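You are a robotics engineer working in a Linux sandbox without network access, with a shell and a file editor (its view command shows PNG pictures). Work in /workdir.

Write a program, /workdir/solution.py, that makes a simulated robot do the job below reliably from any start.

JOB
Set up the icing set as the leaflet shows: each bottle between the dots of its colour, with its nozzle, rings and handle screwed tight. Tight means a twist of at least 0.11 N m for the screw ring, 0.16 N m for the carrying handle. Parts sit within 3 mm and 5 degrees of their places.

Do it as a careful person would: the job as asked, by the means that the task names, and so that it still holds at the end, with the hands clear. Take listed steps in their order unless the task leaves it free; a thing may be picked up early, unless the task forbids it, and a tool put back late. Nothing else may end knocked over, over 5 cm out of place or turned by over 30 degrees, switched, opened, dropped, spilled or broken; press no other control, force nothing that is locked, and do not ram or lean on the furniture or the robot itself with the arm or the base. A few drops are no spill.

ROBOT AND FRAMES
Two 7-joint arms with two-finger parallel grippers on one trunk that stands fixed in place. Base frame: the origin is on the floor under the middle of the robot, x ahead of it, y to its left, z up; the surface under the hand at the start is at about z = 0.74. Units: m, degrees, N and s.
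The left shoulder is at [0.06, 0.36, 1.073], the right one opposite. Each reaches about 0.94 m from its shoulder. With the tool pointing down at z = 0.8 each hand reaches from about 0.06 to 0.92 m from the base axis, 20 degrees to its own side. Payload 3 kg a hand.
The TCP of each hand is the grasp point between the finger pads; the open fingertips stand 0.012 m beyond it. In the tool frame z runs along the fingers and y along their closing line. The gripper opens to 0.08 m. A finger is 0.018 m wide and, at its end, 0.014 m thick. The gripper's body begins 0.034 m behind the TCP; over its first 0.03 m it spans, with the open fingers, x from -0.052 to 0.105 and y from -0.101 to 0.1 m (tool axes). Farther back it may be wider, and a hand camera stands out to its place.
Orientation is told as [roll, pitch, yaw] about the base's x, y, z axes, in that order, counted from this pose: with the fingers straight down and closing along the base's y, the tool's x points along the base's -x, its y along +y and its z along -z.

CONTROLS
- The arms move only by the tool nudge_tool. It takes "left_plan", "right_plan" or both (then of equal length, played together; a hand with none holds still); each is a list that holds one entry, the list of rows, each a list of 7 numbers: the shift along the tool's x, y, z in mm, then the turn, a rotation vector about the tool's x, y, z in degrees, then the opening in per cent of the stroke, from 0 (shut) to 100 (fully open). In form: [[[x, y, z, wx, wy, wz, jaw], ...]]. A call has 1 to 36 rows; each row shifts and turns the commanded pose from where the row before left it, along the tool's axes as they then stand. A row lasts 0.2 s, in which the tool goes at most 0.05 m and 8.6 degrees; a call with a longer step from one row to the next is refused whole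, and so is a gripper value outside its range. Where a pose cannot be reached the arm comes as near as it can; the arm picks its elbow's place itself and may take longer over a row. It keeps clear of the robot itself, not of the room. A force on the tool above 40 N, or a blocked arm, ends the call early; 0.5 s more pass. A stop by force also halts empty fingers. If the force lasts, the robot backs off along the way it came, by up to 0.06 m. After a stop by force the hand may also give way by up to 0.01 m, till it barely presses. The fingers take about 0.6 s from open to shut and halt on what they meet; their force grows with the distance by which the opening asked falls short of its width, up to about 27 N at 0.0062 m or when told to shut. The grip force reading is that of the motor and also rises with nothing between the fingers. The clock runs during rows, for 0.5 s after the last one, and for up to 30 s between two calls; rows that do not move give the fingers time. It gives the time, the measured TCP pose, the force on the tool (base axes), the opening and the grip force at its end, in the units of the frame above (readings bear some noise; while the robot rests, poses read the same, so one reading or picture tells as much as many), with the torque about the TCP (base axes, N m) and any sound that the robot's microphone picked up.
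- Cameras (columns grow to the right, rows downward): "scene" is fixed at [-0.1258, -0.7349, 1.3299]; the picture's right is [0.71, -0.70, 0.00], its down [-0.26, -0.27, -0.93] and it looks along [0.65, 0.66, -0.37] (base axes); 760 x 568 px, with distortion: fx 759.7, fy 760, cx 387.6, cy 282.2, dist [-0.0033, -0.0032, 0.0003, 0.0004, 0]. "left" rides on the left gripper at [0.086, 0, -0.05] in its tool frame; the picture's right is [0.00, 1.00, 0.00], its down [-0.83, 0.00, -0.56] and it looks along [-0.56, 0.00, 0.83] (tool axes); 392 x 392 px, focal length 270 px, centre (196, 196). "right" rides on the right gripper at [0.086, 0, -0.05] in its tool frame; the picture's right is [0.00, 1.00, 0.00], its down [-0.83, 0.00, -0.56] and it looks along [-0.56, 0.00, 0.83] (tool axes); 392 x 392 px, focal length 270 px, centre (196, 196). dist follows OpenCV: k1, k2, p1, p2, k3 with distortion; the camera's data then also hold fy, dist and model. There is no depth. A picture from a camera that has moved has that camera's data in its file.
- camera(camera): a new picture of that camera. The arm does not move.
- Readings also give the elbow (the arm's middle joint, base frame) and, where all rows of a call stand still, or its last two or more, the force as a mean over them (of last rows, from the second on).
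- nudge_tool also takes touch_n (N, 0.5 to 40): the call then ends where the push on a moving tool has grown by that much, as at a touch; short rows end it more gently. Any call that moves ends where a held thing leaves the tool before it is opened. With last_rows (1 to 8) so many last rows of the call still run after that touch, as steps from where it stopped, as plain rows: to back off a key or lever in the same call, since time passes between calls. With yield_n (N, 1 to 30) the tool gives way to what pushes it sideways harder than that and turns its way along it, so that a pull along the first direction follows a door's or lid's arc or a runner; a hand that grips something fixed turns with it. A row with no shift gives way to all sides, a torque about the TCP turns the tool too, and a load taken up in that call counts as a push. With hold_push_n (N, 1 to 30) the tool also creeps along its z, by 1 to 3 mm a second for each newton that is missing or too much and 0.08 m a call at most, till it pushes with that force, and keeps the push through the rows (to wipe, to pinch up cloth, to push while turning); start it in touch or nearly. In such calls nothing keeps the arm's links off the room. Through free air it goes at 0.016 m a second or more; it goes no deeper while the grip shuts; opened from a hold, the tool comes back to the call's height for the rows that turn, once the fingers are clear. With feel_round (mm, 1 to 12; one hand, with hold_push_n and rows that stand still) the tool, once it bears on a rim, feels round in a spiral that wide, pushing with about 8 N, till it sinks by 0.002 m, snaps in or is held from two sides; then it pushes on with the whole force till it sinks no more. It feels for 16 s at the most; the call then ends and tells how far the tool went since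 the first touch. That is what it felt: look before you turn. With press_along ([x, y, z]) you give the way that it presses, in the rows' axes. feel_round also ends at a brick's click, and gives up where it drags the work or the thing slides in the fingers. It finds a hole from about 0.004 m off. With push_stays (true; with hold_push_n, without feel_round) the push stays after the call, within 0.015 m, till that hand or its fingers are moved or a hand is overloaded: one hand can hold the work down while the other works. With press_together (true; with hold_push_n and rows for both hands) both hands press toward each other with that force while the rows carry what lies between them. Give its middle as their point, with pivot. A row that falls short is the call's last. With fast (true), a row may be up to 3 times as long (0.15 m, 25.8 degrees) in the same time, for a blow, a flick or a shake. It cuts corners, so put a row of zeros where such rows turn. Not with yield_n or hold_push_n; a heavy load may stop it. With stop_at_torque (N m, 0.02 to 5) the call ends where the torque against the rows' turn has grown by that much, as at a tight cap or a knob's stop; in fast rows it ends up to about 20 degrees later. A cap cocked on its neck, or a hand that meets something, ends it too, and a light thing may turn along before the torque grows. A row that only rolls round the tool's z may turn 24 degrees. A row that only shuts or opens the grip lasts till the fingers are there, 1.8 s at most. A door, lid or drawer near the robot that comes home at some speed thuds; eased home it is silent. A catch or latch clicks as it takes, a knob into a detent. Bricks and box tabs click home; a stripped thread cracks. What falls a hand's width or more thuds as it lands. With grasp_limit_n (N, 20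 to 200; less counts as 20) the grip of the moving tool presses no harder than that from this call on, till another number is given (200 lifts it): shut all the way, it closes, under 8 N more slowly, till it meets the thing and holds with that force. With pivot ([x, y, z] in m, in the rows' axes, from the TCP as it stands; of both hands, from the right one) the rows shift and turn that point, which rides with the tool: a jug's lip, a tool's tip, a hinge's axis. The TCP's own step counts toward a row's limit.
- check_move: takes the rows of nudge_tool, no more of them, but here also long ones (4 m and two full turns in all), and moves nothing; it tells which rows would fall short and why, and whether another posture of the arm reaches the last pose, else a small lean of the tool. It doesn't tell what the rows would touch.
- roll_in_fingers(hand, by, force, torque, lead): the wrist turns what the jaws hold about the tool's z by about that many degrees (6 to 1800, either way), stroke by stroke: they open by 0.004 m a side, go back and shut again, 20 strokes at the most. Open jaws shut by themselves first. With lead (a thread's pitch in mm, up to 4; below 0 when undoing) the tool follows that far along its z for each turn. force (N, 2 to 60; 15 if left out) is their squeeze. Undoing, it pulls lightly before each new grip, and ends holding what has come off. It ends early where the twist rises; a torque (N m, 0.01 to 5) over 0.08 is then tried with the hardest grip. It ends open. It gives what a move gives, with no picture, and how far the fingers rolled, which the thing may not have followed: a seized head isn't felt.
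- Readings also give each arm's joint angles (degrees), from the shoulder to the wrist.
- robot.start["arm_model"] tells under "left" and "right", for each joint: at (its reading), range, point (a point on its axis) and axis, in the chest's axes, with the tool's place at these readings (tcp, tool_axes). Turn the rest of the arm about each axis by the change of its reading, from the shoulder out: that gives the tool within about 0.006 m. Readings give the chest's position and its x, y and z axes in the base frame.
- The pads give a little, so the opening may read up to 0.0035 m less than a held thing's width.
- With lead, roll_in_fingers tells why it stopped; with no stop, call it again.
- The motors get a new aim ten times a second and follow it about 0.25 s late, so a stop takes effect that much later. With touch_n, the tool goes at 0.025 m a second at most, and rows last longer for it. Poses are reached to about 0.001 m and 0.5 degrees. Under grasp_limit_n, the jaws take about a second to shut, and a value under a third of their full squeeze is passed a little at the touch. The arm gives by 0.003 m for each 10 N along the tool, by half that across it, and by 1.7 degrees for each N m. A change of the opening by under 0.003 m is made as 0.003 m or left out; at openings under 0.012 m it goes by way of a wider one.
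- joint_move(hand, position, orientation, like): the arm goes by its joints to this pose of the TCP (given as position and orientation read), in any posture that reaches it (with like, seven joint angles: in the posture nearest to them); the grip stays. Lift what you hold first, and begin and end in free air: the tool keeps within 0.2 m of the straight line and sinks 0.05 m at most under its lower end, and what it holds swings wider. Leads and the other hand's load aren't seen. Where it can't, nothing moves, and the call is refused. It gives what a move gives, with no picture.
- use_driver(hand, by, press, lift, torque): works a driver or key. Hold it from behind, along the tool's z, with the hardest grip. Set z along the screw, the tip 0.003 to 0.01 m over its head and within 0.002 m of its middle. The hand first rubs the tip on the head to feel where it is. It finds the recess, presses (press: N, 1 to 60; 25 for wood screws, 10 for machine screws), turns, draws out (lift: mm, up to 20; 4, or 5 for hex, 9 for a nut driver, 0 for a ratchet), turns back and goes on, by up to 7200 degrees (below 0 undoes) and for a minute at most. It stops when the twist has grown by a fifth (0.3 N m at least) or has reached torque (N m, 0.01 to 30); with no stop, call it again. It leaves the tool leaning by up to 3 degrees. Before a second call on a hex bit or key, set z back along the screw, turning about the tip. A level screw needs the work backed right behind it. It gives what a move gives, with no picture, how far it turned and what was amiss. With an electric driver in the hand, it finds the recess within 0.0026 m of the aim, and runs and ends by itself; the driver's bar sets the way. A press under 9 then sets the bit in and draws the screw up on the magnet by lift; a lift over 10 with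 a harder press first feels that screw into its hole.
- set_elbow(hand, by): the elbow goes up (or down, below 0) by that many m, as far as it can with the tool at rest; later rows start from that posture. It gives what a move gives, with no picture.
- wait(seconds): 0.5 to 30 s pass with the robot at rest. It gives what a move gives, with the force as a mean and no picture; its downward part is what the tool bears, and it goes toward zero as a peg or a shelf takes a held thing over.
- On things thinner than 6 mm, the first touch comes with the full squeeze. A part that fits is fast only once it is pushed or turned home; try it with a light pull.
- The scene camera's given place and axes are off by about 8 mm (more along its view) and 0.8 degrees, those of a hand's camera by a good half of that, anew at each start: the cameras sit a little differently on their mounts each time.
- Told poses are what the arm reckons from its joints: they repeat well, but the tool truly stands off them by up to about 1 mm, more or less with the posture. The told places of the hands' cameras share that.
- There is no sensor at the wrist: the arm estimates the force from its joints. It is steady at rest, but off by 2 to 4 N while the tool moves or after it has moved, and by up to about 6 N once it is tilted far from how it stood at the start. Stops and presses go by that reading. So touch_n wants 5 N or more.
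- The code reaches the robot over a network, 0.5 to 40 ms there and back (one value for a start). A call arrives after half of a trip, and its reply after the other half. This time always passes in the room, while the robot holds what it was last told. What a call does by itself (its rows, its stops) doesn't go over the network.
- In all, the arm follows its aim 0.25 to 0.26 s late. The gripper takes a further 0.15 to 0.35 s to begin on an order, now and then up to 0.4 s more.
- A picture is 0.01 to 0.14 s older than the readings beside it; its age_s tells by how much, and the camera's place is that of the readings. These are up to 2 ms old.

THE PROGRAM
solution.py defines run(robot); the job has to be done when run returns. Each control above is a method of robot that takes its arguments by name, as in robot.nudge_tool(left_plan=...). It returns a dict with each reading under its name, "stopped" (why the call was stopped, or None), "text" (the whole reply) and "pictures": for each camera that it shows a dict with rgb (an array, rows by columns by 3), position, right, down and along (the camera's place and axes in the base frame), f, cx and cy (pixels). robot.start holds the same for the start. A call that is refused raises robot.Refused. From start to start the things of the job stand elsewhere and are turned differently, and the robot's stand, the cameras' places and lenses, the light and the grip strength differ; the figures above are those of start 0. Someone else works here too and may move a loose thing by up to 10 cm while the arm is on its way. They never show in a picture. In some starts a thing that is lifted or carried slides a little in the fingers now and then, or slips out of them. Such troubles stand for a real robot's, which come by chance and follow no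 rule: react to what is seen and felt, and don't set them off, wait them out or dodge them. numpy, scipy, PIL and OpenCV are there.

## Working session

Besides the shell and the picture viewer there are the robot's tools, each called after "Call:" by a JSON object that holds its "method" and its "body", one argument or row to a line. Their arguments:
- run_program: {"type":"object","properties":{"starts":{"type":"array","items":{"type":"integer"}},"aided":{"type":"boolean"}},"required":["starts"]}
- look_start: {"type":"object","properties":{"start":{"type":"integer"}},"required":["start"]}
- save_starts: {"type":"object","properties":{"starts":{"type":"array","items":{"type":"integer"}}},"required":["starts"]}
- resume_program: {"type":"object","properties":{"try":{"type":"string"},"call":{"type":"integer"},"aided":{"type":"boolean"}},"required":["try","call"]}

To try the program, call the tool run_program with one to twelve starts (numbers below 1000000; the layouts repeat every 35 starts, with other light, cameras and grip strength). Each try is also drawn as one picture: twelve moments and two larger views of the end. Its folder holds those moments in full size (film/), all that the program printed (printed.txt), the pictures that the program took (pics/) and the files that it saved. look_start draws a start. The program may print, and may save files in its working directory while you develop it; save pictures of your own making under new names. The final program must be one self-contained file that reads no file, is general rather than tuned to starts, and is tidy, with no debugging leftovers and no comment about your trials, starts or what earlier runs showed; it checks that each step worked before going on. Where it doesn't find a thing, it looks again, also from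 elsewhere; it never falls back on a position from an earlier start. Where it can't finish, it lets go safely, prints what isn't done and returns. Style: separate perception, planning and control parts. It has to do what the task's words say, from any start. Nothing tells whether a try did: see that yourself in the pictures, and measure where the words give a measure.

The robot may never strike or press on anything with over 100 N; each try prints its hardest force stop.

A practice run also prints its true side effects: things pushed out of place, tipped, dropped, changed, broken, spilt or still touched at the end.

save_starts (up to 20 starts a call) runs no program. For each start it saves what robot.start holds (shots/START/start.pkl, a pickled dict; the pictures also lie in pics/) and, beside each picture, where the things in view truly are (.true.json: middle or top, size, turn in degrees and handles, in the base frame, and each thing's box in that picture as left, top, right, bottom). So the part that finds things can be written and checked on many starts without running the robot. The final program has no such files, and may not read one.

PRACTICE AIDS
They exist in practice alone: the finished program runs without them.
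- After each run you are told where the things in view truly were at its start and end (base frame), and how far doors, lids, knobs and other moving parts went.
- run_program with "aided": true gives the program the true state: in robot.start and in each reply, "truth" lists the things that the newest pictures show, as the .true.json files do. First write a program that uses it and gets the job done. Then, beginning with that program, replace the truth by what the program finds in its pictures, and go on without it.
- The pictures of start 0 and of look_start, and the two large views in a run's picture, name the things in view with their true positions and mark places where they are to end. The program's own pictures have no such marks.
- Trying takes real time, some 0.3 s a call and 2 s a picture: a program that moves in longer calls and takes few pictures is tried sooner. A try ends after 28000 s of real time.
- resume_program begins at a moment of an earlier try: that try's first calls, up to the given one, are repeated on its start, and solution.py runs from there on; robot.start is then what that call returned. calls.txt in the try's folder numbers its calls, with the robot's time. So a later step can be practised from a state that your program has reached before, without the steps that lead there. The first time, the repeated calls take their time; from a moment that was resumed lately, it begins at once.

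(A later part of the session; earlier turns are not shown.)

```bash
cd /workdir && ./L 22 79 1233 1256 210 | cut -c1-200; echo; ./L 22 79 300 480 200 | grep -v "DUMP\|caddy s\|None" | cut -c1-185 | head -75
```

```text
1233.8 #490 nudge r 3 [0.632,-0.2108,0.7848] [0.0,0.0,60.0] F [0.9,0.7,-0.4] op 0.0328 
1233.8 -- insert
1239.6 #491 nudge r 24 [0.6366,0.1545,0.9087] [0.0,-0.0,90.0] F [0.6,0.1,1.6] op 0.0328 
1239.6 held ring 116 sup 0.65 base moved [-0.9,-0.1,-0.3] turn [0.1,0.5,-0.0] at [0.6367,0.1561,0.9012] tilt 0.4 err [0.7,0.1,-0.8] tilt 0
1239.6 refit chocolate bottle [116] sup 0.79 seen 0.33 moved [-0.0,-0.2,-0.1] at [0.6346,0.1556,0.7991] tilt 0.1 err [-0.4,-0.4,0.1] tilt 0 yaw -0.8
1240.5 #493 nudge r 1 [0.6353,0.1536,0.9016] [0.0,-0.0,90.0] F [0.3,0.6,1.1] op 0.0328 
1244.2 #494 nudge r 16 {touch_n: 6} [0.6353,0.1548,0.8591] [0.0,-1.0,90.0] F [0.2,2.3,5.8] op 0.0328 
1245.1 #495 nudge r 2 [0.6354,0.1547,0.8591] [0.0,-1.0,90.0] F [0.3,2.2,5.6] op 0.0328 
1246.0 #496 nudge r 2 {touch_n: 6} [0.6353,0.1549,0.8591] [0.0,-1.0,90.0] F [1.1,3.4,9.3] op 0.0328 
1246.0 PRINT Setback: the right arm fell short.
1246.8 #497 nudge r 1 [0.6353,0.1549,0.8591] [0.0,-1.0,90.0] F [1.1,3.4,9.1] op 0.0328 
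1246.8 -- put_aside
1246.8 == set_down
1252.4 #498 nudge r 23 [0.403,0.0425,0.8477] [-0.0,-1.0,90.0] F [1.0,1.2,1.7] op 0.032 STOP stopped in row 23 (right hand): the force on the tool passed its limit at 44 N (the readings are from after 
1252.4 PRINT Setback: stopped in row 23 (right hand): the force on the tool passed its limit at 44 N (the readings are from after the stop); the commanded pose is now the measured one.
1253.1 #499 nudge r 1 [0.4029,0.0422,0.8477] [-0.0,-1.0,90.0] F [0.9,1.6,0.8] op 0.032 {stops so far: 1,the hardest at 44 N}
1253.1 -- put_aside
1253.1 == set_down
1254.3 #500 nudge r 4 [0.4028,0.0449,0.8468] [-1.0,-1.0,90.0] F [0.6,1.5,1.2] op 0.032 STOP stopped in row 3 (right hand): the force on the tool passed its limit at 40 N (the readings are from after t
1254.3 PRINT Setback: stopped in row 3 (right hand): the force on the tool passed its limit at 40 N (the readings are from after the stop); the commanded pose is now the measured one.
1255.0 #501 nudge r 1 [0.4027,0.0448,0.8468] [-1.0,-1.0,90.0] F [0.6,0.9,0.8] op 0.032 {stops so far: 2,the hardest at 44 N}
1255.0 -- put_aside
1255.0 == set_down

 300.0 #150 nudge l 12 [0.5938,-0.0605,0.8557] [1.0,-10.0,1.0] F [0.2,1.5,-0.3] op 0.0498 
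 300.0 refit ring [41] sup 0.91 seen 1.00 moved [-0.5,0.6,-0.1] at [0.5819,-0.1288,0.7466] tilt 0.2 err [-1.1,0.2,-0.4] tilt 0
 300.0 refit silver nozzle [41] sup 0.66 seen 1.00 moved [0.2,0.0,-1.2] at [0.6291,-0.0587,0.7483] tilt 105.5 err [0.1,-0.7,-0.7] tilt 105
 300.0 refit silver nozzle [37,38,41] sup 0.67 seen 1.00 moved [-0.3,0.0,0.9] at [0.629,-0.0588,0.75] tilt 103.2 err [0.0,-0.8,1.0] tilt 105
 301.4 #152 nudge l 3 [0.6043,-0.0594,0.7972] [1.0,-10.0,1.0] F [-0.5,0.3,-0.8] op 0.0367 
 304.9 #153 nudge l 15 {touch_n: 12} [0.6119,-0.059,0.7544] [1.0,-10.0,1.0] F [-0.2,0.2,-0.1] op 0.0367 
 306.0 #154 nudge l 1 [0.6118,-0.059,0.7544] [1.0,-10.0,1.0] F [-0.4,0.3,-0.2] op 0.0225 
 307.4 #155 nudge l 3 [0.6124,-0.0586,0.7845] [1.0,-10.0,1.0] F [0.0,0.3,-3.2] op 0.0 STOP stopped in row 3 (left hand): the held thing left the tool; the commanded pose is now the meas
 307.4 PRINT Setback: stopped in row 3 (left hand): the held thing left the tool; the commanded pose is now the measured one.
 308.1 #156 nudge l 1 [0.6124,-0.0587,0.7845] [1.0,-10.0,1.0] F [0.3,0.3,-3.1] op 0.0 
 309.2 #157 nudge l 1 [0.6124,-0.0586,0.7845] [1.0,-10.0,1.0] F [0.1,0.4,-3.2] op 0.037 
 310.5 #158 nudge l 4 [0.5948,-0.061,0.8829] [1.0,-10.0,1.0] F [0.2,0.3,-1.1] op 0.037 
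 310.5 == search silver nozzle
 314.5 #159 nudge l 17 [0.3396,0.4698,1.0798] [-0.0,-0.0,0.0] F [0.1,-1.1,-1.5] op 0.037 
 317.8 #160 nudge r 14 [0.5658,-0.0455,0.9654] [-0.0,6.0,-12.0] F [-1.0,0.2,-0.4] op 0.0795 
 317.8 TRUE silver star nozzle [0.603,-0.039,0.749] yaw -162.0 tilt 105 was [0.629,-0.058,0.749]
 319.6 #162 nudge r 6 [0.5857,-0.0783,0.9657] [-0.0,4.0,27.0] F [1.0,-0.1,0.9] op 0.0795 
 321.6 #163 nudge r 7 [0.61,-0.1161,0.9659] [-0.0,6.0,73.0] F [0.3,0.8,1.4] op 0.0795 
 321.6 find silver nozzle [42,43] 10.9s | 0.67 at [0.6032,-0.0399,0.7483] tilt 103.9 err [0.2,-0.9,-0.7] tilt 105 | 0.65 at [0.6034,-0.0398,0.7482] tilt 104.2 err [0.4,-0.8,-0.8] tilt 1
 321.6 refit rack [42,43] sup 0.96 seen 0.91 moved [-0.2,-0.5,0.4] at [0.7331,-0.1461,0.7529] tilt 0.3 err [1.1,-1.1,-0.1] tilt 0
 321.6 refit ring [42,43] sup 0.92 seen 1.00 moved [0.7,-0.2,-0.3] at [0.4896,-0.066,0.7463] tilt 0.1 err [0.6,-1.0,-0.7] tilt 0
 321.6 refit ring [42,43] sup 0.90 seen 1.00 moved [0.5,-0.1,-0.2] at [0.5829,-0.1295,0.7465] tilt 0.0 err [-0.1,-0.5,-0.5] tilt 0
 321.6 refit ring [42,43] sup 0.91 seen 1.00 moved [0.2,-0.3,0.1] at [0.6316,-0.2102,0.7467] tilt 0.1 err [-0.4,-1.2,-0.3] tilt 0
 321.6 -- inspect silver nozzle
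 334.4 #165 nudge r 6 [0.6074,-0.0629,0.8565] [0.0,-1.0,100.0] F [1.1,0.0,0.2] op 0.0795 
 336.5 #167 nudge r 7 [0.5943,-0.0536,0.8571] [0.0,-1.0,55.0] F [0.0,1.4,-1.3] op 0.0795 
 338.5 #168 nudge r 7 [0.5802,-0.0443,0.857] [0.0,-1.0,10.0] F [0.9,-1.4,0.5] op 0.0795 
 338.5 find silver nozzle [44,45] 13.6s | 0.75 at [0.6023,-0.0401,0.7495] tilt 104.7 err [-0.7,-1.1,0.5] tilt 105 | 0.75 at [0.6023,-0.0401,0.7495] tilt 105.3 err [-0.7,-1.1,0.5] tilt 1
 338.5 == search_caddy
 352.3 #170 nudge r 15 [0.3395,-0.4698,1.0801] [0.0,-0.0,0.0] F [0.4,0.1,-0.1] op 0.0795 
 355.4 #171 nudge l 13 [0.5593,0.0858,0.9659] [0.0,6.0,15.0] F [-0.3,-0.8,-0.4] op 0.08 
 357.2 #173 nudge l 6 [0.5764,0.1195,0.9657] [0.0,4.0,-24.0] F [-0.7,-0.4,0.2] op 0.08 
 359.1 #174 nudge l 7 [0.5968,0.1591,0.9662] [-0.0,6.0,-70.0] F [0.7,-1.9,-0.7] op 0.08 
 359.1 refit pink bottle [46,47] sup 0.75 seen 0.60 moved [-1.5,0.1,1.6] at [0.5643,0.0888,0.8008] tilt 0.4 err [-0.7,-0.2,1.8] tilt 0 yaw -0.5
 359.1 refit gold nozzle [46,47] sup 0.73 seen 0.93 moved [-0.0,-0.5,1.7] at [0.5647,0.089,0.8623] tilt 0.1 err [-0.3,0.0,1.3] tilt 0
 359.1 refit green bottle [46,47] sup 0.75 seen 0.48 moved [-0.3,0.1,0.7] at [0.6577,0.0615,0.8004] tilt 0.3 err [-0.3,-0.5,1.4] tilt 0 yaw -1.4
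 359.1 refit blue nozzle [46,47] sup 0.82 seen 0.84 moved [-0.0,0.5,0.7] at [0.658,0.0609,0.8624] tilt 0.0 err [-0.0,-0.1,1.4] tilt 0
 359.1 refit chocolate bottle [46,47] sup 0.81 seen 0.77 moved [0.4,1.1,0.5] at [0.634,0.1555,0.7994] tilt 0.1 err [-1.0,-0.5,0.4] tilt 0 yaw -0.6
 359.1 == seat_nozzle chocolate
 359.1 plan silver nozzle 2.0s (left,cost 4.04,[0.018,-94.0,0.028,0.009],[0.603,-0.041,0.759],[0.6,23.56,37.3,117.7],[0.4,0.062,0.762],[0.34,0.26,-13.31,140.43])
 359.1 handover silver nozzle 6.8s (left,cost 3.64,[0.003,136.0,0.037,0.004],[0.44,0.1,0.98],[0.26,-0.72,0.64],[0.42,-83.26,105.32,-66.65],[0.47,69.1,50.78,-150.51])
 359.1 -- make_room silver nozzle
 359.1 -- relay silver nozzle
 359.1 -- take silver nozzle
 371.1 #176 nudge l 8 [0.5915,0.0501,0.9202] [-1.0,9.0,-122.0] F [0.1,0.7,-1.5] op 0.05 
 373.6 #177 nudge l 10 [0.586,-0.0584,0.8559] [-9.0,11.0,-176.0] F [-1.9,-0.7,0.2] op 0.05 
 373.6 refit ring [48] sup 0.89 seen 1.00 moved [-1.4,1.0,0.1] at [0.4875,-0.0648,0.7466] tilt 0.0 err [-1.5,0.2,-0.4] tilt 0
 373.6 refit ring [48] sup 0.84 seen 1.00 moved [-0.3,1.5,0.6] at [0.582,-0.1279,0.7473] tilt 0.0 err [-1.0,1.1,0.3] tilt 0
 373.6 refit silver nozzle [48] sup 0.52 seen 1.00 moved [-0.5,1.7,-0.2] at [0.602,-0.0388,0.7487] tilt 106.6 err [-1.0,0.2,-0.3] tilt 105
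 373.6 refit silver nozzle [44,45,48] sup 0.62 seen 1.00 moved [0.7,-1.4,-0.3] at [0.6024,-0.0398,0.7492] tilt 104.2 err [-0.6,-0.8,0.2] tilt 105
 374.8 #179 nudge l 3 [0.5968,-0.0478,0.7977] [-9.0,10.0,-176.0] F [-1.9,-0.8,0.9] op 0.028 
 378.6 #180 nudge l 16 {touch_n: 12} [0.604,-0.0412,0.7574] [-8.0,10.0,-176.0] F [-4.3,0.3,9.0] op 0.0275 
 379.4 #181 nudge l 2 [0.6041,-0.0412,0.7574] [-8.0,10.0,-176.0] F [-4.3,0.4,9.3] op 0.0275 
 380.4 #182 nudge l 2 {touch_n: 12} [0.6042,-0.0416,0.7574] [-8.0,10.0,-176.0] F [-6.2,3.3,17.1] op 0.027 
 380.4 PRINT Setback: the left arm fell short.
 381.1 #183 nudge l 1 [0.6042,-0.0416,0.7574] [-8.0,10.0,-176.0] F [-6.3,3.0,17.0] op 0.027 
 382.4 #184 nudge l 4 [0.5883,-0.057,0.8442] [-9.0,10.0,-176.0] F [0.9,-0.8,-1.1] op 0.028 
 383.3 #185 nudge l 2 [0.5886,-0.0568,0.8446] [-9.0,10.0,-176.0] F [0.3,0.0,-1.0] op 0.028 
 384.2 #186 nudge l 2 [0.5875,-0.0576,0.8541] [-9.0,10.0,-176.0] F [-0.9,-1.5,-2.3] op 0.028 
 384.2 == seat_nozzle chocolate
 384.2 plan silver nozzle 2.0s (left,cost 4.27,[0.018,94.0,0.028,0.009],[0.603,-0.041,0.759],[0.6,22.45,37.33,-61.32],[0.4,0.062,0.762],[0.34,0.26,-13.31,-39.57])
 384.2 handover silver nozzle 7.5s (left,cost 3.64,[0.003,136.0,0.037,0.004],[0.44,0.1,0.98],[0.26,-0.72,0.64],[0.42,-83.26,105.32,-66.65],[0.47,69.1,50.78,-150.51])
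 384.2 -- make_room silver nozzle
 384.2 -- relay silver nozzle
 384.2 -- take silver nozzle
 397.0 #187 nudge l 9 [0.5872,-0.0572,0.8554] [5.0,12.0,-114.0] F [0.2,-1.3,-1.3] op 0.05 
 399.1 #188 nudge l 8 [0.5869,-0.0581,0.8559] [13.0,3.0,-55.0] F [1.4,-0.5,-0.5] op 0.05 
 401.4 #189 nudge l 9 [0.5866,-0.0584,0.8566] [9.0,-10.0,4.0] F [1.4,0.3,0.3] op 0.05 
 401.4 refit ring [49] sup 0.88 seen 1.00 moved [-0.0,0.7,0.2] at [0.5824,-0.1287,0.7469] tilt 0.2 err [-0.6,0.3,-0.1] tilt 0
 401.4 refit silver nozzle [49] sup 0.77 seen 1.00 moved [-0.4,-1.8,-0.5] at [0.6019,-0.0406,0.7488] tilt 104.0 err [-1.1,-0.6,0.8] tilt 104
 401.4 refit silver nozzle [44,45,49] sup 0.68 seen 1.00 moved [0.1,1.2,1.0] at [0.6021,-0.0402,0.7494] tilt 105.0 err [-0.9,-0.2,1.4] tilt 104
 402.7 #191 nudge l 3 [0.596,-0.0477,0.7983] [9.0,-11.0,4.0] F [1.3,-3.0,0.2] op 0.028 
 406.7 #192 nudge l 16 {touch_n: 12} [0.6034,-0.0415,0.7579] [8.0,-11.0,4.0] F [1.7,-1.5,0.0] op 0.028 STOP stopped in row 16 (left hand): TOUCH 
 407.8 #193 nudge l 1 [0.6033,-0.0416,0.7578] [8.0,-11.0,4.0] F [1.5,-2.1,-0.4] op 0.016 
 408.9 #194 nudge l 3 [0.6034,-0.0409,0.7879] [8.0,-11.0,4.0] F [-1.1,-1.7,-2.9] op 0.016 
```

```bash
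cd /workdir; wc -l src/*; cat src/p0_head.py src/p7_ctrl.py
```

```text
   140 src/p0_head.py
   122 src/p1_view.py
   114 src/p2_shapes.py
    72 src/p3_fit.py
   125 src/p4_caddy.py
   452 src/p5_find.py
   500 src/p6_plan.py
   721 src/p7_ctrl.py
  2246 total
"""Sets up the icing set: bottles into the caddy, nozzles into the bottles, rings and handle screwed tight.

The file has three parts. Perception finds the things in the hand cameras' pictures, planning chooses hands,
grasps and paths, and control moves the arms and checks every step. Units are metres and degrees.
"""
import itertools
from collections import Counter
from contextlib import suppress
from functools import cache, partial

import cv2
import numpy as np
from scipy import ndimage
from scipy.optimize import least_squares
from scipy.spatial import ConvexHull, KDTree
from scipy.spatial.transform import Rotation

# The set, as its leaflet shows it. COLOURS runs anticlockwise round the caddy.
COLOURS = ("pink", "green", "chocolate")
NOZZLE_FOR = {"pink": "gold", "green": "blue", "chocolate": "silver"}
TABLE = 0.740
CADDY_RADIUS, CADDY_HEIGHT = 0.095, 0.035
POCKET_CIRCLE, POCKET_FLOOR, POCKET_HALF = 0.055, 0.010, 0.023
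DOT_RADIUS, DOT_CIRCLE, DOT_SPREAD, DOT_HEIGHT = 0.007, 0.072, 29.0, 0.0355
RACK_HEIGHT, RACK_HOLES, RACK_PEG, SPIGOT = 0.014, (-0.085, -0.030, 0.025), 0.083, 0.007
LEAFLET_WIDTH = 0.42
NECK_TOP, RING_START, RING_SEAT, HANDLE_START = 0.098, 0.0955, 0.089, 0.005

# The robot.
SIDES = {"left": 1, "right": -1}
OTHER = {"left": "right", "right": "left"}
STROKE = 0.08
PAD_CORNER = np.array([0.009, 0.0093, 0.009])
CAMERA_PLACE, CAMERA_PITCH = np.array([0.086, 0.0, -0.05]), 34.0
TOOL_DOWN = np.diag([-1.0, 1.0, -1.0])
UP = np.array([0.0, 0.0, 1.0])


# ----------------------------------------------------------------------------------------------------------------
# Geometry
# ----------------------------------------------------------------------------------------------------------------

def vec(*values):
    return np.array(values, float)


def unit(v):
    return v / max(np.linalg.norm(v), 1e-12)


def turn(axis, degrees):
    return Rotation.from_rotvec(unit(np.asarray(axis, float)) * np.radians(degrees)).as_matrix()


def turn_between(a, b):
    """The rotation vector of the shortest turn from one direction to another."""
    return unit(np.cross(a, b)) * np.radians(angle_between(a, b))


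def aligning(a, b):
    """The shortest turn from one direction to another."""
    return Rotation.from_rotvec(turn_between(a, b)).as_matrix()


def angle_between(a, b):
    return np.degrees(np.arccos(np.clip(unit(a) @ unit(b), -1, 1)))


def heading(degrees):
    return vec(np.cos(np.radians(degrees)), np.sin(np.radians(degrees)), 0)


def bearing(v):
    return np.degrees(np.arctan2(v[1], v[0]))


def wrap(degrees, period=360):
    return (degrees + period / 2) % period - period / 2


def ramp(x, low, high):
    return np.clip((x - low) / (high - low), 0, 1)


def circle(radius, z, n=32):
    t = np.arange(n) * 2 * np.pi / n
    return np.c_[radius * np.cos(t), radius * np.sin(t), np.full(n, z)]


def box(x, y, z):
    return np.stack(np.meshgrid(x, y, z, indexing="ij"), -1).reshape(-1, 3).astype(float)


def block_distance(blocks, points, reach=0.035):
    """The least signed distance between boxes (low corner, high corner) and points, up to reach."""
    least = reach
    for low, high in blocks:
        close = points[((points > low - least) & (points < high + least)).all(1)]
        if len(close):
            beyond = np.maximum(low - close, close - high)
            least = min(least, (np.linalg.norm(np.maximum(beyond, 0), axis=1) + np.minimum(beyond.max(1), 0)).min())
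    return least


class Pose:
    """A rigid placement: origin p and axes R (columns)."""

    def __init__(self, p, R=np.eye(3)):
        self.p, self.R = np.array(p, float), np.array(R, float)

    def __matmul__(self, other):
        if isinstance(other, Pose):
            return Pose(self.p + self.R @ other.p, self.R @ other.R)
        return np.asarray(other) @ self.R.T + self.p

    def inverse(self):
        return Pose(-self.R.T @ self.p, self.R.T)

    def shifted(self, d):
        return Pose(self.p + d, self.R)

    def backed(self, distance):
        return self.shifted(-distance * self.axis)

    def gap(self, other):
        """Distance and angle to another pose."""
        return np.linalg.norm(other.p - self.p), np.degrees(Rotation.from_matrix(self.R.T @ other.R).magnitude())

    @property
    def axis(self):
        return self.R[:, 2]


def small_pose(x):
    return Pose(x[:3], Rotation.from_rotvec(x[3:6]).as_matrix())


# ----------------------------------------------------------------------------------------------------------------
# Perception
# ----------------------------------------------------------------------------------------------------------------


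# ----------------------------------------------------------------------------------------------------------------
# Control
# ----------------------------------------------------------------------------------------------------------------

class Setback(Exception):
    """A step went wrong in a way that another attempt may mend."""


class Arm:
    """One arm with its gripper and camera.

    aim follows the pose last commanded, from which rows are counted; load is (part, its pose in the tool frame)
    while a part is held; grasp is set while the fingers stand round a part; origin holds the poses of tool and
    part at the last taking.
    """

    def __init__(self, robot, side):
        self.robot, self.side = robot, side
        self.mount = np.zeros(6)
        self.load = self.grasp = self.origin = None
        self.note(robot.start)
        self.aim, self.jaw = self.pose, self.opening

    def note(self, reply):
        turned = Rotation.from_euler("xyz", reply[f"{self.side}_orientation"], degrees=True).as_matrix()
        self.pose = Pose(reply[f"{self.side}_position"], turned @ TOOL_DOWN)
        self.opening, self.elbow = reply[f"{self.side}_opening"], vec(*reply[f"{self.side}_elbow"])
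        self.wrist = -SIDES[self.side] * reply[f"{self.side}_joint angles"][6]
        if self.load:
            self.load[0].pose = self.pose @ self.load[1]
        return reply

    def nudge(self, rows, **options):
        jaw = float(np.clip(100 * self.jaw / STROKE, 0, 100))
        plan = [[float(x) for x in row] + [jaw] for row in rows]
        return self.note(self.robot.nudge_tool(**{f"{self.side}_plan": [plan]}, **options))["stopped"]

    def play(self, poses, **options):
        """Sends one row for each pose. Returns why the call was stopped, or None."""
        steps = [a.inverse() @ b for a, b in zip([self.aim] + poses, poses)]
        stopped = self.nudge([[*(1000 * s.p), *Rotation.from_matrix(s.R).as_rotvec(degrees=True)] for s in steps],
                             **options)
        self.aim = self.pose if stopped else poses[-1]
        return stopped

    def lags(self):
        distance, angle = self.aim.gap(self.pose)
        return distance > 0.004 or angle > 2

    def follow(self, poses, **options):
        """Moves through poses, one per row. Returns True if a touch ended the move early."""
        for first in range(0, len(poses), 36):
            stopped = self.play(poses[first:first + 36], **options)
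            if self.lags():
                stopped = self.play([self.aim] * 2)
            if self.lags() and self.aim.gap(self.pose)[0] < 0.012 and self.aim.gap(self.pose)[1] < 6:
                goal, self.aim = self.aim, self.pose
                stopped = self.play([goal] * 2, **options)
            if stopped and "as much as was asked" in stopped:
                return True
            if stopped or self.lags():
                self.aim = self.pose
                raise Setback(stopped or f"the {self.side} arm fell short")
            self.aim = Leg(self.aim, self.pose).at(0.3)
        return False

    def run(self, legs):
        """Follows some legs, with pauses to raise the elbow, which swings out as the tool turns."""
        step, turn_step = (0.028, 6.5) if self.load else (0.04, 7.5)
        poses = [pose for leg in legs for pose in leg.rows(step, turn_step)]
        turned = np.cumsum([0] + [a.gap(b)[1] for a, b in zip(poses, poses[1:])])
        stretches = np.ceil(turned[-1] / 70)
        for index, stretch in itertools.groupby(zip(turned, poses), lambda row: int(row[0] * stretches / (turned[-1] + 1))):
            if index:
                self.raise_elbow()
            self.follow([pose for _, pose in stretch])

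    def straight(self, pose):
        self.run([Leg(self.aim, pose)])

    def feel(self, pose, force):
        """Goes slowly straight to a pose. Returns True if it met something on the way."""
        leg = Leg(self.aim, pose)
        return self.follow([leg.at(t) for t in np.linspace(0, 1, int(leg.length / 0.003) + 2)[1:]], touch_n=force)

    def unwind(self):
        """Turns the wrist away from the end of its range."""
        off_middle = self.wrist - 45 * SIDES[self.side]
        if abs(off_middle) > 125:
            self.straight(self.aim @ Pose(0 * UP, turn(UP, -np.sign(off_middle) * 50)))

    def raise_elbow(self):
        sideways = unit(np.cross(UP, self.pose.backed(0.2).p - shoulder(self.side)))
        if abs((self.elbow - shoulder(self.side)) @ sideways) > 0.09:
            self.note(self.robot.set_elbow(hand=self.side, by=0.15))

    def is_flipped(self):
        return abs(wrap(self.wrist - posture(self.side, self.pose)[3])) > 80

    def unfold(self):
        """Brings an arm back into its usual posture: the elbow up, and the wrist not flipped over."""
        self.raise_elbow()
        if self.is_flipped():
            self.straight(self.aim.shifted(max(1.02 - self.aim.p[2], 0) * UP))
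            self.straight(Pose(self.aim.p, aligning(self.aim.axis, -UP) @ self.aim.R))
        if self.is_flipped():
            with suppress(self.robot.Refused):
                self.note(self.robot.joint_move(hand=self.side, position=parking_pose(self.side).p.tolist(),
                                                orientation=[0, 0, 0], like=[0, -45, 0, 155, 0, 70, 0]))
            self.aim = self.pose

    def feel_round(self, width):
        """Presses down and searches in a spiral for the hole."""
        down = [float(x) for x in self.aim.R.T @ -UP]
        self.nudge([[0] * 6] * 4, hold_push_n=8, feel_round=width, press_along=down)
        self.aim = self.pose

    def set_jaw(self, opening):
        self.jaw = opening
        self.nudge([[0] * 6])

    def roll(self, angle, torque, lead):
        """Turns the held part about the tool's axis. Returns how far, and why it was stopped."""
        reply = self.note(self.robot.roll_in_fingers(hand=self.side, by=angle, force=15, torque=torque, lead=lead))
        self.aim, self.jaw = self.pose, self.opening
        return abs(reply.get("fingers rolled", 0.0)), reply["stopped"] or ""

    def close_in(self, part, grasp, tool):
        """Brings the open fingers round a part; a shallow grasp goes on until the fingertips touch."""
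        self.grasp, self.jaw = grasp, grasp.opening
        self.straight(tool.backed(0.04))
        self.feel(tool.backed(-0.7 * grasp.short), 12)
        if (tool.p - self.pose.p) @ tool.axis > 0.003:
            part.lose()
            raise Setback(f"the fingers met something on the way to the {part.name}")

    def grips(self):
        """Whether the fingers stand as far apart as the grasp needs."""
        return abs(self.opening - self.grasp.width) < 0.004

    def shut_on(self, part):
        self.set_jaw(0.0)
        if not self.grips():
            part.lose()
            raise Setback(f"the fingers did not close on the {part.name}")
        grip = self.pose.inverse() @ part.pose
        self.load = part, grip.shifted(vec(0, -(grip @ (self.grasp.height * UP))[1], 0))
        self.origin, part.close_views = (self.pose, part.pose), []

    def check_hold(self):
        """Shuts the fingers again, and gives the part up unless they still hold it as they did."""
        self.set_jaw(0.0)
        if not self.grips():
            self.give_up()

    def give_up(self):
        """Lowers whatever is left in the fingers until it touches, and counts the part as lost."""
        if self.opening > 0.004:
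            self.feel(self.aim.shifted((TABLE - self.aim.p[2]) * UP), 6)
        self.load[0].lose()
        self.load = None

    def release(self):
        self.load = None
        self.set_jaw(self.grasp.opening)

    def withdraw(self):
        """Opens the fingers and draws them back from what they stand round."""
        self.release()
        self.grasp = None
        self.straight(self.aim.backed(Planner.HOVER))

    def look(self):
        picture = self.robot.camera(camera=self.side)["pictures"][self.side]
        return View(picture, self.pose, self.opening, self.mount)


class Thread:
    """A screw thread: its pitch (mm), the turn from first touch to tight (degrees) and the torque to ask for."""

    def __init__(self, lead, travel, torque):
        self.lead, self.travel, self.torque = lead, travel, torque


class Job:
    ATTEMPTS = 8
    THREADS = {"ring": Thread(3.0, 900, 0.24), "handle": Thread(1.25, 1400, 0.27)}

    def __init__(self, robot):
        self.robot = robot
        self.scene = Scene()
        self.planner = Planner(self.scene)
        self.arms = {side: Arm(robot, side) for side in SIDES}
        self.overview = []
        self.caddy_in_doubt = False
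        self.ring_on, self.turned, self.tight, self.put_off = {}, Counter(), set(), set()

    # Getting about

    def go(self, arm, pose):
        """Takes an arm to a pose, clear of the things and of the other hand."""
        other_hand = self.arms[OTHER[arm.side]].pose
        arm.unfold()
        arm.run(self.planner.route(arm.side, arm.aim, pose, max(arm.jaw, arm.opening), arm.load, other_hand))

    def park(self, arm):
        if arm.pose.gap(parking_pose(arm.side))[0] > 0.02:
            self.go(arm, parking_pose(arm.side))

    def travel(self, arm, pose):
        """Takes an arm to a pose, with the other arm parked out of its way."""
        self.park(self.arms[OTHER[arm.side]])
        self.go(arm, pose)

    def look_at(self, arm, target, distance, swing=0, elevation=65):
        """A list with one view of a point, or with none if the arm can't get a sight of it."""
        pose = self.planner.viewpoint(arm.side, target, distance, swing, elevation)
        if pose is None:
            return []
        self.travel(arm, pose)
        return [arm.look()]

    def nearest_arm(self, point):
        return min(self.arms.values(), key=lambda arm: np.linalg.norm(point - shoulder(arm.side))
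                   - 0.05 * (arm.pose.gap(parking_pose(arm.side))[0] > 0.02))

    # Finding things

    def sweep(self, arm, x=0.62):
        """Views of an arm's side of the table from high up."""
        arm.jaw = STROKE
        views = []
        for y in (0.44, 0.24, 0.04) if arm.side == "left" else (-0.28, -0.1):
< truncated lines 386-542 >
...en(part.pose.axis, UP) < 30:
                arm.straight(self.placing_pose(arm, arm.aim, Pose(part.pose.p)))
            arm.straight(arm.aim.shifted(0.03 * UP))
        return arm

    def placing_pose(self, arm, near, goal):
        """The tool pose close to near that puts the held part's base and axis on a goal."""
        part, grip = arm.load
        R = aligning(near.R @ grip.axis, goal.axis) @ near.R
        if part.kind.name == "bottle":
            sideways = goal.R.T @ R @ grip.R[:, 0]
            R = turn(goal.axis, -wrap(bearing(sideways), 90)) @ R
        return Pose(goal.p - R @ grip.p, R)

    def set_down(self, arm, near, goal):
        """Puts the held part on the table."""
        part = arm.load[0]
        self.travel(arm, self.placing_pose(arm, near, goal).shifted(0.04 * UP))
        self.measure_grip(arm)
        place = self.placing_pose(arm, near, goal)
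        arm.straight(place.shifted(0.035 * UP))
        arm.feel(place.shifted(-0.008 * UP), 6)
        part.pose = place @ arm.load[1]
        arm.withdraw()
        if not is_upright(goal):
            part.lose()

    def hand_over(self, giver, move):
        """Holds a part out for the other hand, which takes it over. Returns that hand and its move."""
        part, onward = giver.load[0], move.onward
        taker = self.arms[onward.side]
        part.misses[move.grasp.key] += 1
        self.travel(giver, self.placing_pose(giver, move.place, move.goal))
        taker.jaw = onward.grasp.opening
        self.go(taker, onward.take.backed(Planner.HOVER))
        self.measure_grip(giver)
        giver.straight(self.placing_pose(giver, move.place, move.goal))
        taker.close_in(part, onward.grasp, onward.take)
        taker.shut_on(part)
        giver.withdraw()
        part.misses.clear()
        return taker, onward

    def relay(self, part, move):
        """Brings a part to a bare place, from where it is easier to take."""
        arm = self.take(part, move)
        if arm and move.onward:
            arm, move = self.hand_over(arm, move)
        if arm:
            self.set_down(arm, move.place, move.goal)

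    def drag(self, part, stroke):
        """Draws or pushes a part that can't be grasped where it is into the open, with the shut fingertips."""
        arm, first = self.arms[stroke.side], stroke.first
        arm.jaw = 0.0
        self.travel(arm, first.backed(Planner.HOVER))
        arm.straight(first.backed(0.02))
        if stroke.pushing:
            if arm.feel(first, 6):
                arm.straight(arm.aim.shifted(0.002 * UP))
        elif arm.feel(first.shifted(0.006 * UP), 6) or arm.feel(first.shifted(-0.006 * UP), 6):
            arm.straight(arm.aim.shifted(-0.002 * UP))
        arm.feel(arm.aim.shifted(stroke.last.p - first.p), 15)
        arm.straight(arm.aim.backed(Planner.HOVER))
        part.pose = stroke.goal
        part.lose()

    def make_room(self, part, move):
        """Moves a neighbour aside if that makes a part much easier to take. Returns whether it set about it.

        The first time, the part is only put off, as the other steps may clear the way.
        """
        other = self.planner.plan_clearing(part, move.cost if move else np.inf)
        if other and other.kind is part.kind and part not in self.put_off:
            self.put_off.add(part)
            raise Setback(f"the {part.name} is hemmed in")
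        if other:
            self.locate(other)
            move = self.planner.plan_relay(other)
            if move:
                self.relay(other, move)
        return other is not None

    def fetch(self, part, goal, straight=False):
        """Takes a part with a hand that can bring it to a goal, by way of a bare place if need be."""
        planner = self.planner
        for _ in range(10):
            self.locate(part)
            direct = planner.plan(part, [(0, goal)], straight) if part.pose.axis[2] > 0.5 else None
            move = direct
            if direct is None or direct.cost > 3.3:
                detour = planner.plan_relay(part)
                move = detour if detour and (direct is None or detour.cost + 1.5 < direct.cost) else direct
                move = move or planner.plan_stroke(part)
                if (move is None or move.cost > 3.3) and self.make_room(part, move):
                    continue
            if move is None:
                part.lose()
                raise Setback(f"no way was found to take the {part.name}")
            if move is not direct:
                (self.drag if isinstance(move, Stroke) else self.relay)(part, move)
            elif self.take(part, move):
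                return self.arms[move.side], move
        raise Setback(f"the {part.name} could not be brought within reach")

    def lower_onto(self, arm, place, goal, depth):
        """Lowers the held part onto a goal and gropes for the way in if it lands on a rim. Returns whether it is in."""
        part = arm.load[0]
        offsets = np.vstack([0 * UP, circle(0.0012, 0, 6), circle(0.0023, 0, 9)])
        for offset in offsets if part is self.scene.handle else offsets[:1]:
            arm.straight(place.shifted(offset + (depth + 0.005) * UP))
            arm.feel(place.shifted(offset - 0.005 * UP), 6)
            if part.pose.p[2] - goal.p[2] > 0.0027 and part is not self.scene.handle:
                arm.feel_round(4)
            if part.pose.p[2] - goal.p[2] < 0.003:
                return True
        return False

    def insert(self, arm, move, locate, depth, gap):
        """Puts the held part onto the goal that locate measures in a view; it goes in by depth."""
        self.travel(arm, self.placing_pose(arm, move.place, move.goal).shifted((depth + gap) * UP))
        for _ in range(3):
            goal = locate(self.measure_grip(arm))
            place = self.placing_pose(arm, move.place, goal)
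            if self.lower_onto(arm, place, goal, depth):
                return goal
            arm.straight(place.shifted((depth + gap) * UP))
        raise Setback(f"the {arm.load[0].name} would not go in")

    def sits_at(self, arm, part, goal, slack):
        """Whether a part is seen at a goal, from where the hand is or else from other sides."""
        views = [arm.look()]
        for swing in (45, -45, None):
            fit = self.scene.measure(part, goal, views, 0.0015)
            if fit.support > Scene.SEEN and fit.pose.gap(goal)[0] < slack:
                part.pose = fit.pose
                return True
            if swing:
                views += self.look_at(arm, goal @ part.shape.middle, 0.22, swing, 55)
        return False

    def seat(self, part, goal, locate, depth, gap):
        """Puts a part into its socket and checks that it sits there."""
        self.locate(part)
        if part.pose.gap(goal)[0] > 0.003 or not is_upright(part.pose):
            arm, move = self.fetch(part, goal)
            goal = self.insert(arm, move, locate, depth, gap)
            arm.withdraw()
            if not self.sits_at(arm, part, goal, 0.004):
                part.lose()
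                raise Setback(f"the {part.name} was not seen in its place")
        part.seated = True

    def start_thread(self, part, goal, locate, depth):
        """Puts a part on its thread and leaves the open fingers round it, in line with the thread."""
        arm, move = self.fetch(part, goal, straight=True)
        self.insert(arm, move, locate, depth, 0.012)
        arm.release()
        part.seated, self.turned[part] = True, 0
        arm.straight(Pose(part.pose.p + move.grasp.height * UP, move.place.R))
        return arm

    def is_engaged(self, part, seat):
        """Whether a part has been turned on the thread that leads to a seat, and is still there."""
        return self.turned[part] > 0 and part.pose is not None and part.pose.gap(seat)[0] < 0.012

    def resume_thread(self, part):
        """Brings open fingers round a part that is on its thread already."""
        move = self.planner.plan(part, [(0, part.pose)], straight=True)
        arm = move and self.approach(part, move)
        if not arm:
            raise Setback(f"the {part.name} could not be taken up again")
        return arm

    def tighten(self, arm, part, seat):
        """Turns a part until it stops twice at the torque; undoes it if that comes too early or not at all."""
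        thread, stops = self.THREADS[part.kind.name], 0
        while stops < 2 and self.turned[part] < 1.6 * thread.travel:
            turned, stopped = arm.roll(120 if stops else 720, thread.torque, thread.lead)
            if "hold nothing" in stopped:
                part.lose()
                raise Setback(f"the {part.name} left its thread")
            self.turned[part] += max(turned, 20)
            stops = stops + 1 if "torque asked" in stopped else 0
        run_down = stops == 2 and self.turned[part] > 0.5 * thread.travel
        if not run_down:
            arm.roll(-min(self.turned.pop(part) + 360, 1800), 2 * thread.torque, -thread.lead)
            part.lose()
        else:
            part.pose = seat
        arm.withdraw()
        arm.unwind()
        if not run_down:
            raise Setback(f"the {part.name} did not run down its thread")
        if not self.sits_at(arm, part, seat, 0.005):
            raise Setback(f"the {part.name} was not seen in its place")
        part.seated = True
        self.tight.add(part)

    # The leaflet's steps

    def measure_caddy(self, view):
        if not self.scene.confirm_caddy([view]):
            self.doubt_caddy("caddy")

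    def measure_bottle(self, colour, view):
        if not self.scene.confirm(self.scene.bottles[colour], [view]):
            self.doubt_caddy(f"{colour} bottle")

    def seat_bottle(self, colour):
        def locate(view):
            self.measure_caddy(view)
            return self.scene.pocket(colour)

        self.seat(self.scene.bottles[colour], self.scene.pocket(colour), locate, CADDY_HEIGHT - POCKET_FLOOR, 0.04)

    def seat_nozzle(self, colour):
        def locate(view):
            self.measure_bottle(colour, view)
            return self.scene.on_neck(colour, NECK_TOP - SPIGOT)

        self.seat(self.scene.nozzles[colour], self.scene.on_neck(colour, NECK_TOP - SPIGOT), locate, SPIGOT, 0.022)

    def screw_ring(self, colour):
        def locate(view):
            self.measure_bottle(colour, view)
            return scene.on_neck(colour, RING_START)

        scene, ring = self.scene, self.ring_on.get(colour)
        if self.is_engaged(ring, scene.on_neck(colour, RING_SEAT)):
            arm = self.resume_thread(ring)
        else:
            goal = scene.on_neck(colour, RING_START)
            self.ring_on.pop(colour, None)
            ring = min((ring for ring in scene.rings if ring not in self.ring_on.values()),
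                       key=lambda ring: (ring.pose is None, ring in self.put_off, ring.pose and ring.pose.gap(goal)[0]))
            self.ring_on[colour] = ring
            arm = self.start_thread(ring, goal, locate, 0.0365)
        self.tighten(arm, ring, scene.on_neck(colour, RING_SEAT))

    def screw_handle(self):
        def locate(view):
            self.measure_caddy(view)
            return scene.on_stud(HANDLE_START)

        scene, handle = self.scene, self.scene.handle
        arm = (self.resume_thread(handle) if self.is_engaged(handle, scene.on_stud(0)) else
               self.start_thread(handle, scene.on_stud(HANDLE_START), locate, 0.009))
        self.tighten(arm, handle, scene.on_stud(0))

    # The whole job

    def open_stages(self):
        """What is still to do, stage by stage in the leaflet's order; each step is (what is amiss, its action)."""
        scene = self.scene
        stages = [
            [(f"the {c} bottle is not in its pocket", partial(self.seat_bottle, c))
             for c in COLOURS if not scene.bottles[c].seated],
            [(f"the {c} bottle has no nozzle", partial(self.seat_nozzle, c))
             for c in COLOURS if not scene.nozzles[c].seated],
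            [(f"the {c} bottle has no tight ring", partial(self.screw_ring, c))
             for c in COLOURS if self.ring_on.get(c) not in self.tight],
            [("the handle is not tight on the caddy", self.screw_handle)] if scene.handle not in self.tight else []]
        return [stage for stage in stages if stage]

    def put_aside(self, arm):
        """Stands the held part on a bare place, or else lays it back as it was."""
        landing = self.planner.landing(arm.side, arm.load[0], arm.grasp)
        self.set_down(arm, *(landing[1:] if landing else arm.origin))

    def free_hands(self):
        """Puts down what a hand still holds and draws the fingers clear."""
        for arm in self.arms.values():
            if arm.load:
                arm.check_hold()
                self.caddy_in_doubt |= arm.load is None and np.linalg.norm((arm.pose.p - self.scene.caddy.p)[:2]) < 0.2
        for arm in sorted(self.arms.values(), key=lambda arm: arm.load is not None):
            if arm.load and not self.arms[OTHER[arm.side]].load:
                self.put_aside(arm)
            elif arm.grasp:
                arm.withdraw()

    def prepare(self):
        """Frees the hands and finds whatever is unknown, in doubt or has been dropped."""
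        self.free_hands()
        if not self.overview:
            self.survey()
        for _ in range(2):
            for part in self.scene.parts:
                if part.pose is None and part.last_seen is not None:
                    self.search(part)
            if self.caddy_in_doubt:
                self.search_caddy()

    def let_go(self):
        """Lets go of what a hand could not put down in a proper place."""
        for arm in self.arms.values():
            if arm.load:
                arm.give_up()
                arm.withdraw()

    def finish(self):
        self.free_hands()
        for arm in self.arms.values():
            self.park(arm)

    def attempt(self, action):
        try:
            action()
            return True
        except (Setback, self.robot.Refused) as setback:
            print(f"Setback: {setback}.")
            return False

    def perform(self):
        """Works through the stages in order, trying each step several times. Returns what is left undone."""
        tries = Counter()
        while self.open_stages() and any(self.attempt(self.prepare) for _ in range(3)):
            amiss, action = min(self.open_stages()[0], key=lambda step: tries[step[0]])
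            if tries[amiss] == self.ATTEMPTS:
                break
            tries[amiss] += 1
            self.attempt(action)
        any(self.attempt(action) for action in (self.finish, self.finish, lambda: (self.let_go(), self.finish())))
        return [amiss for stage in self.open_stages() for amiss, _ in stage]


def run(robot):
    undone = Job(robot).perform()
    print("Not done: " + "; ".join(undone) + "." if undone else "The icing set is assembled.")
```

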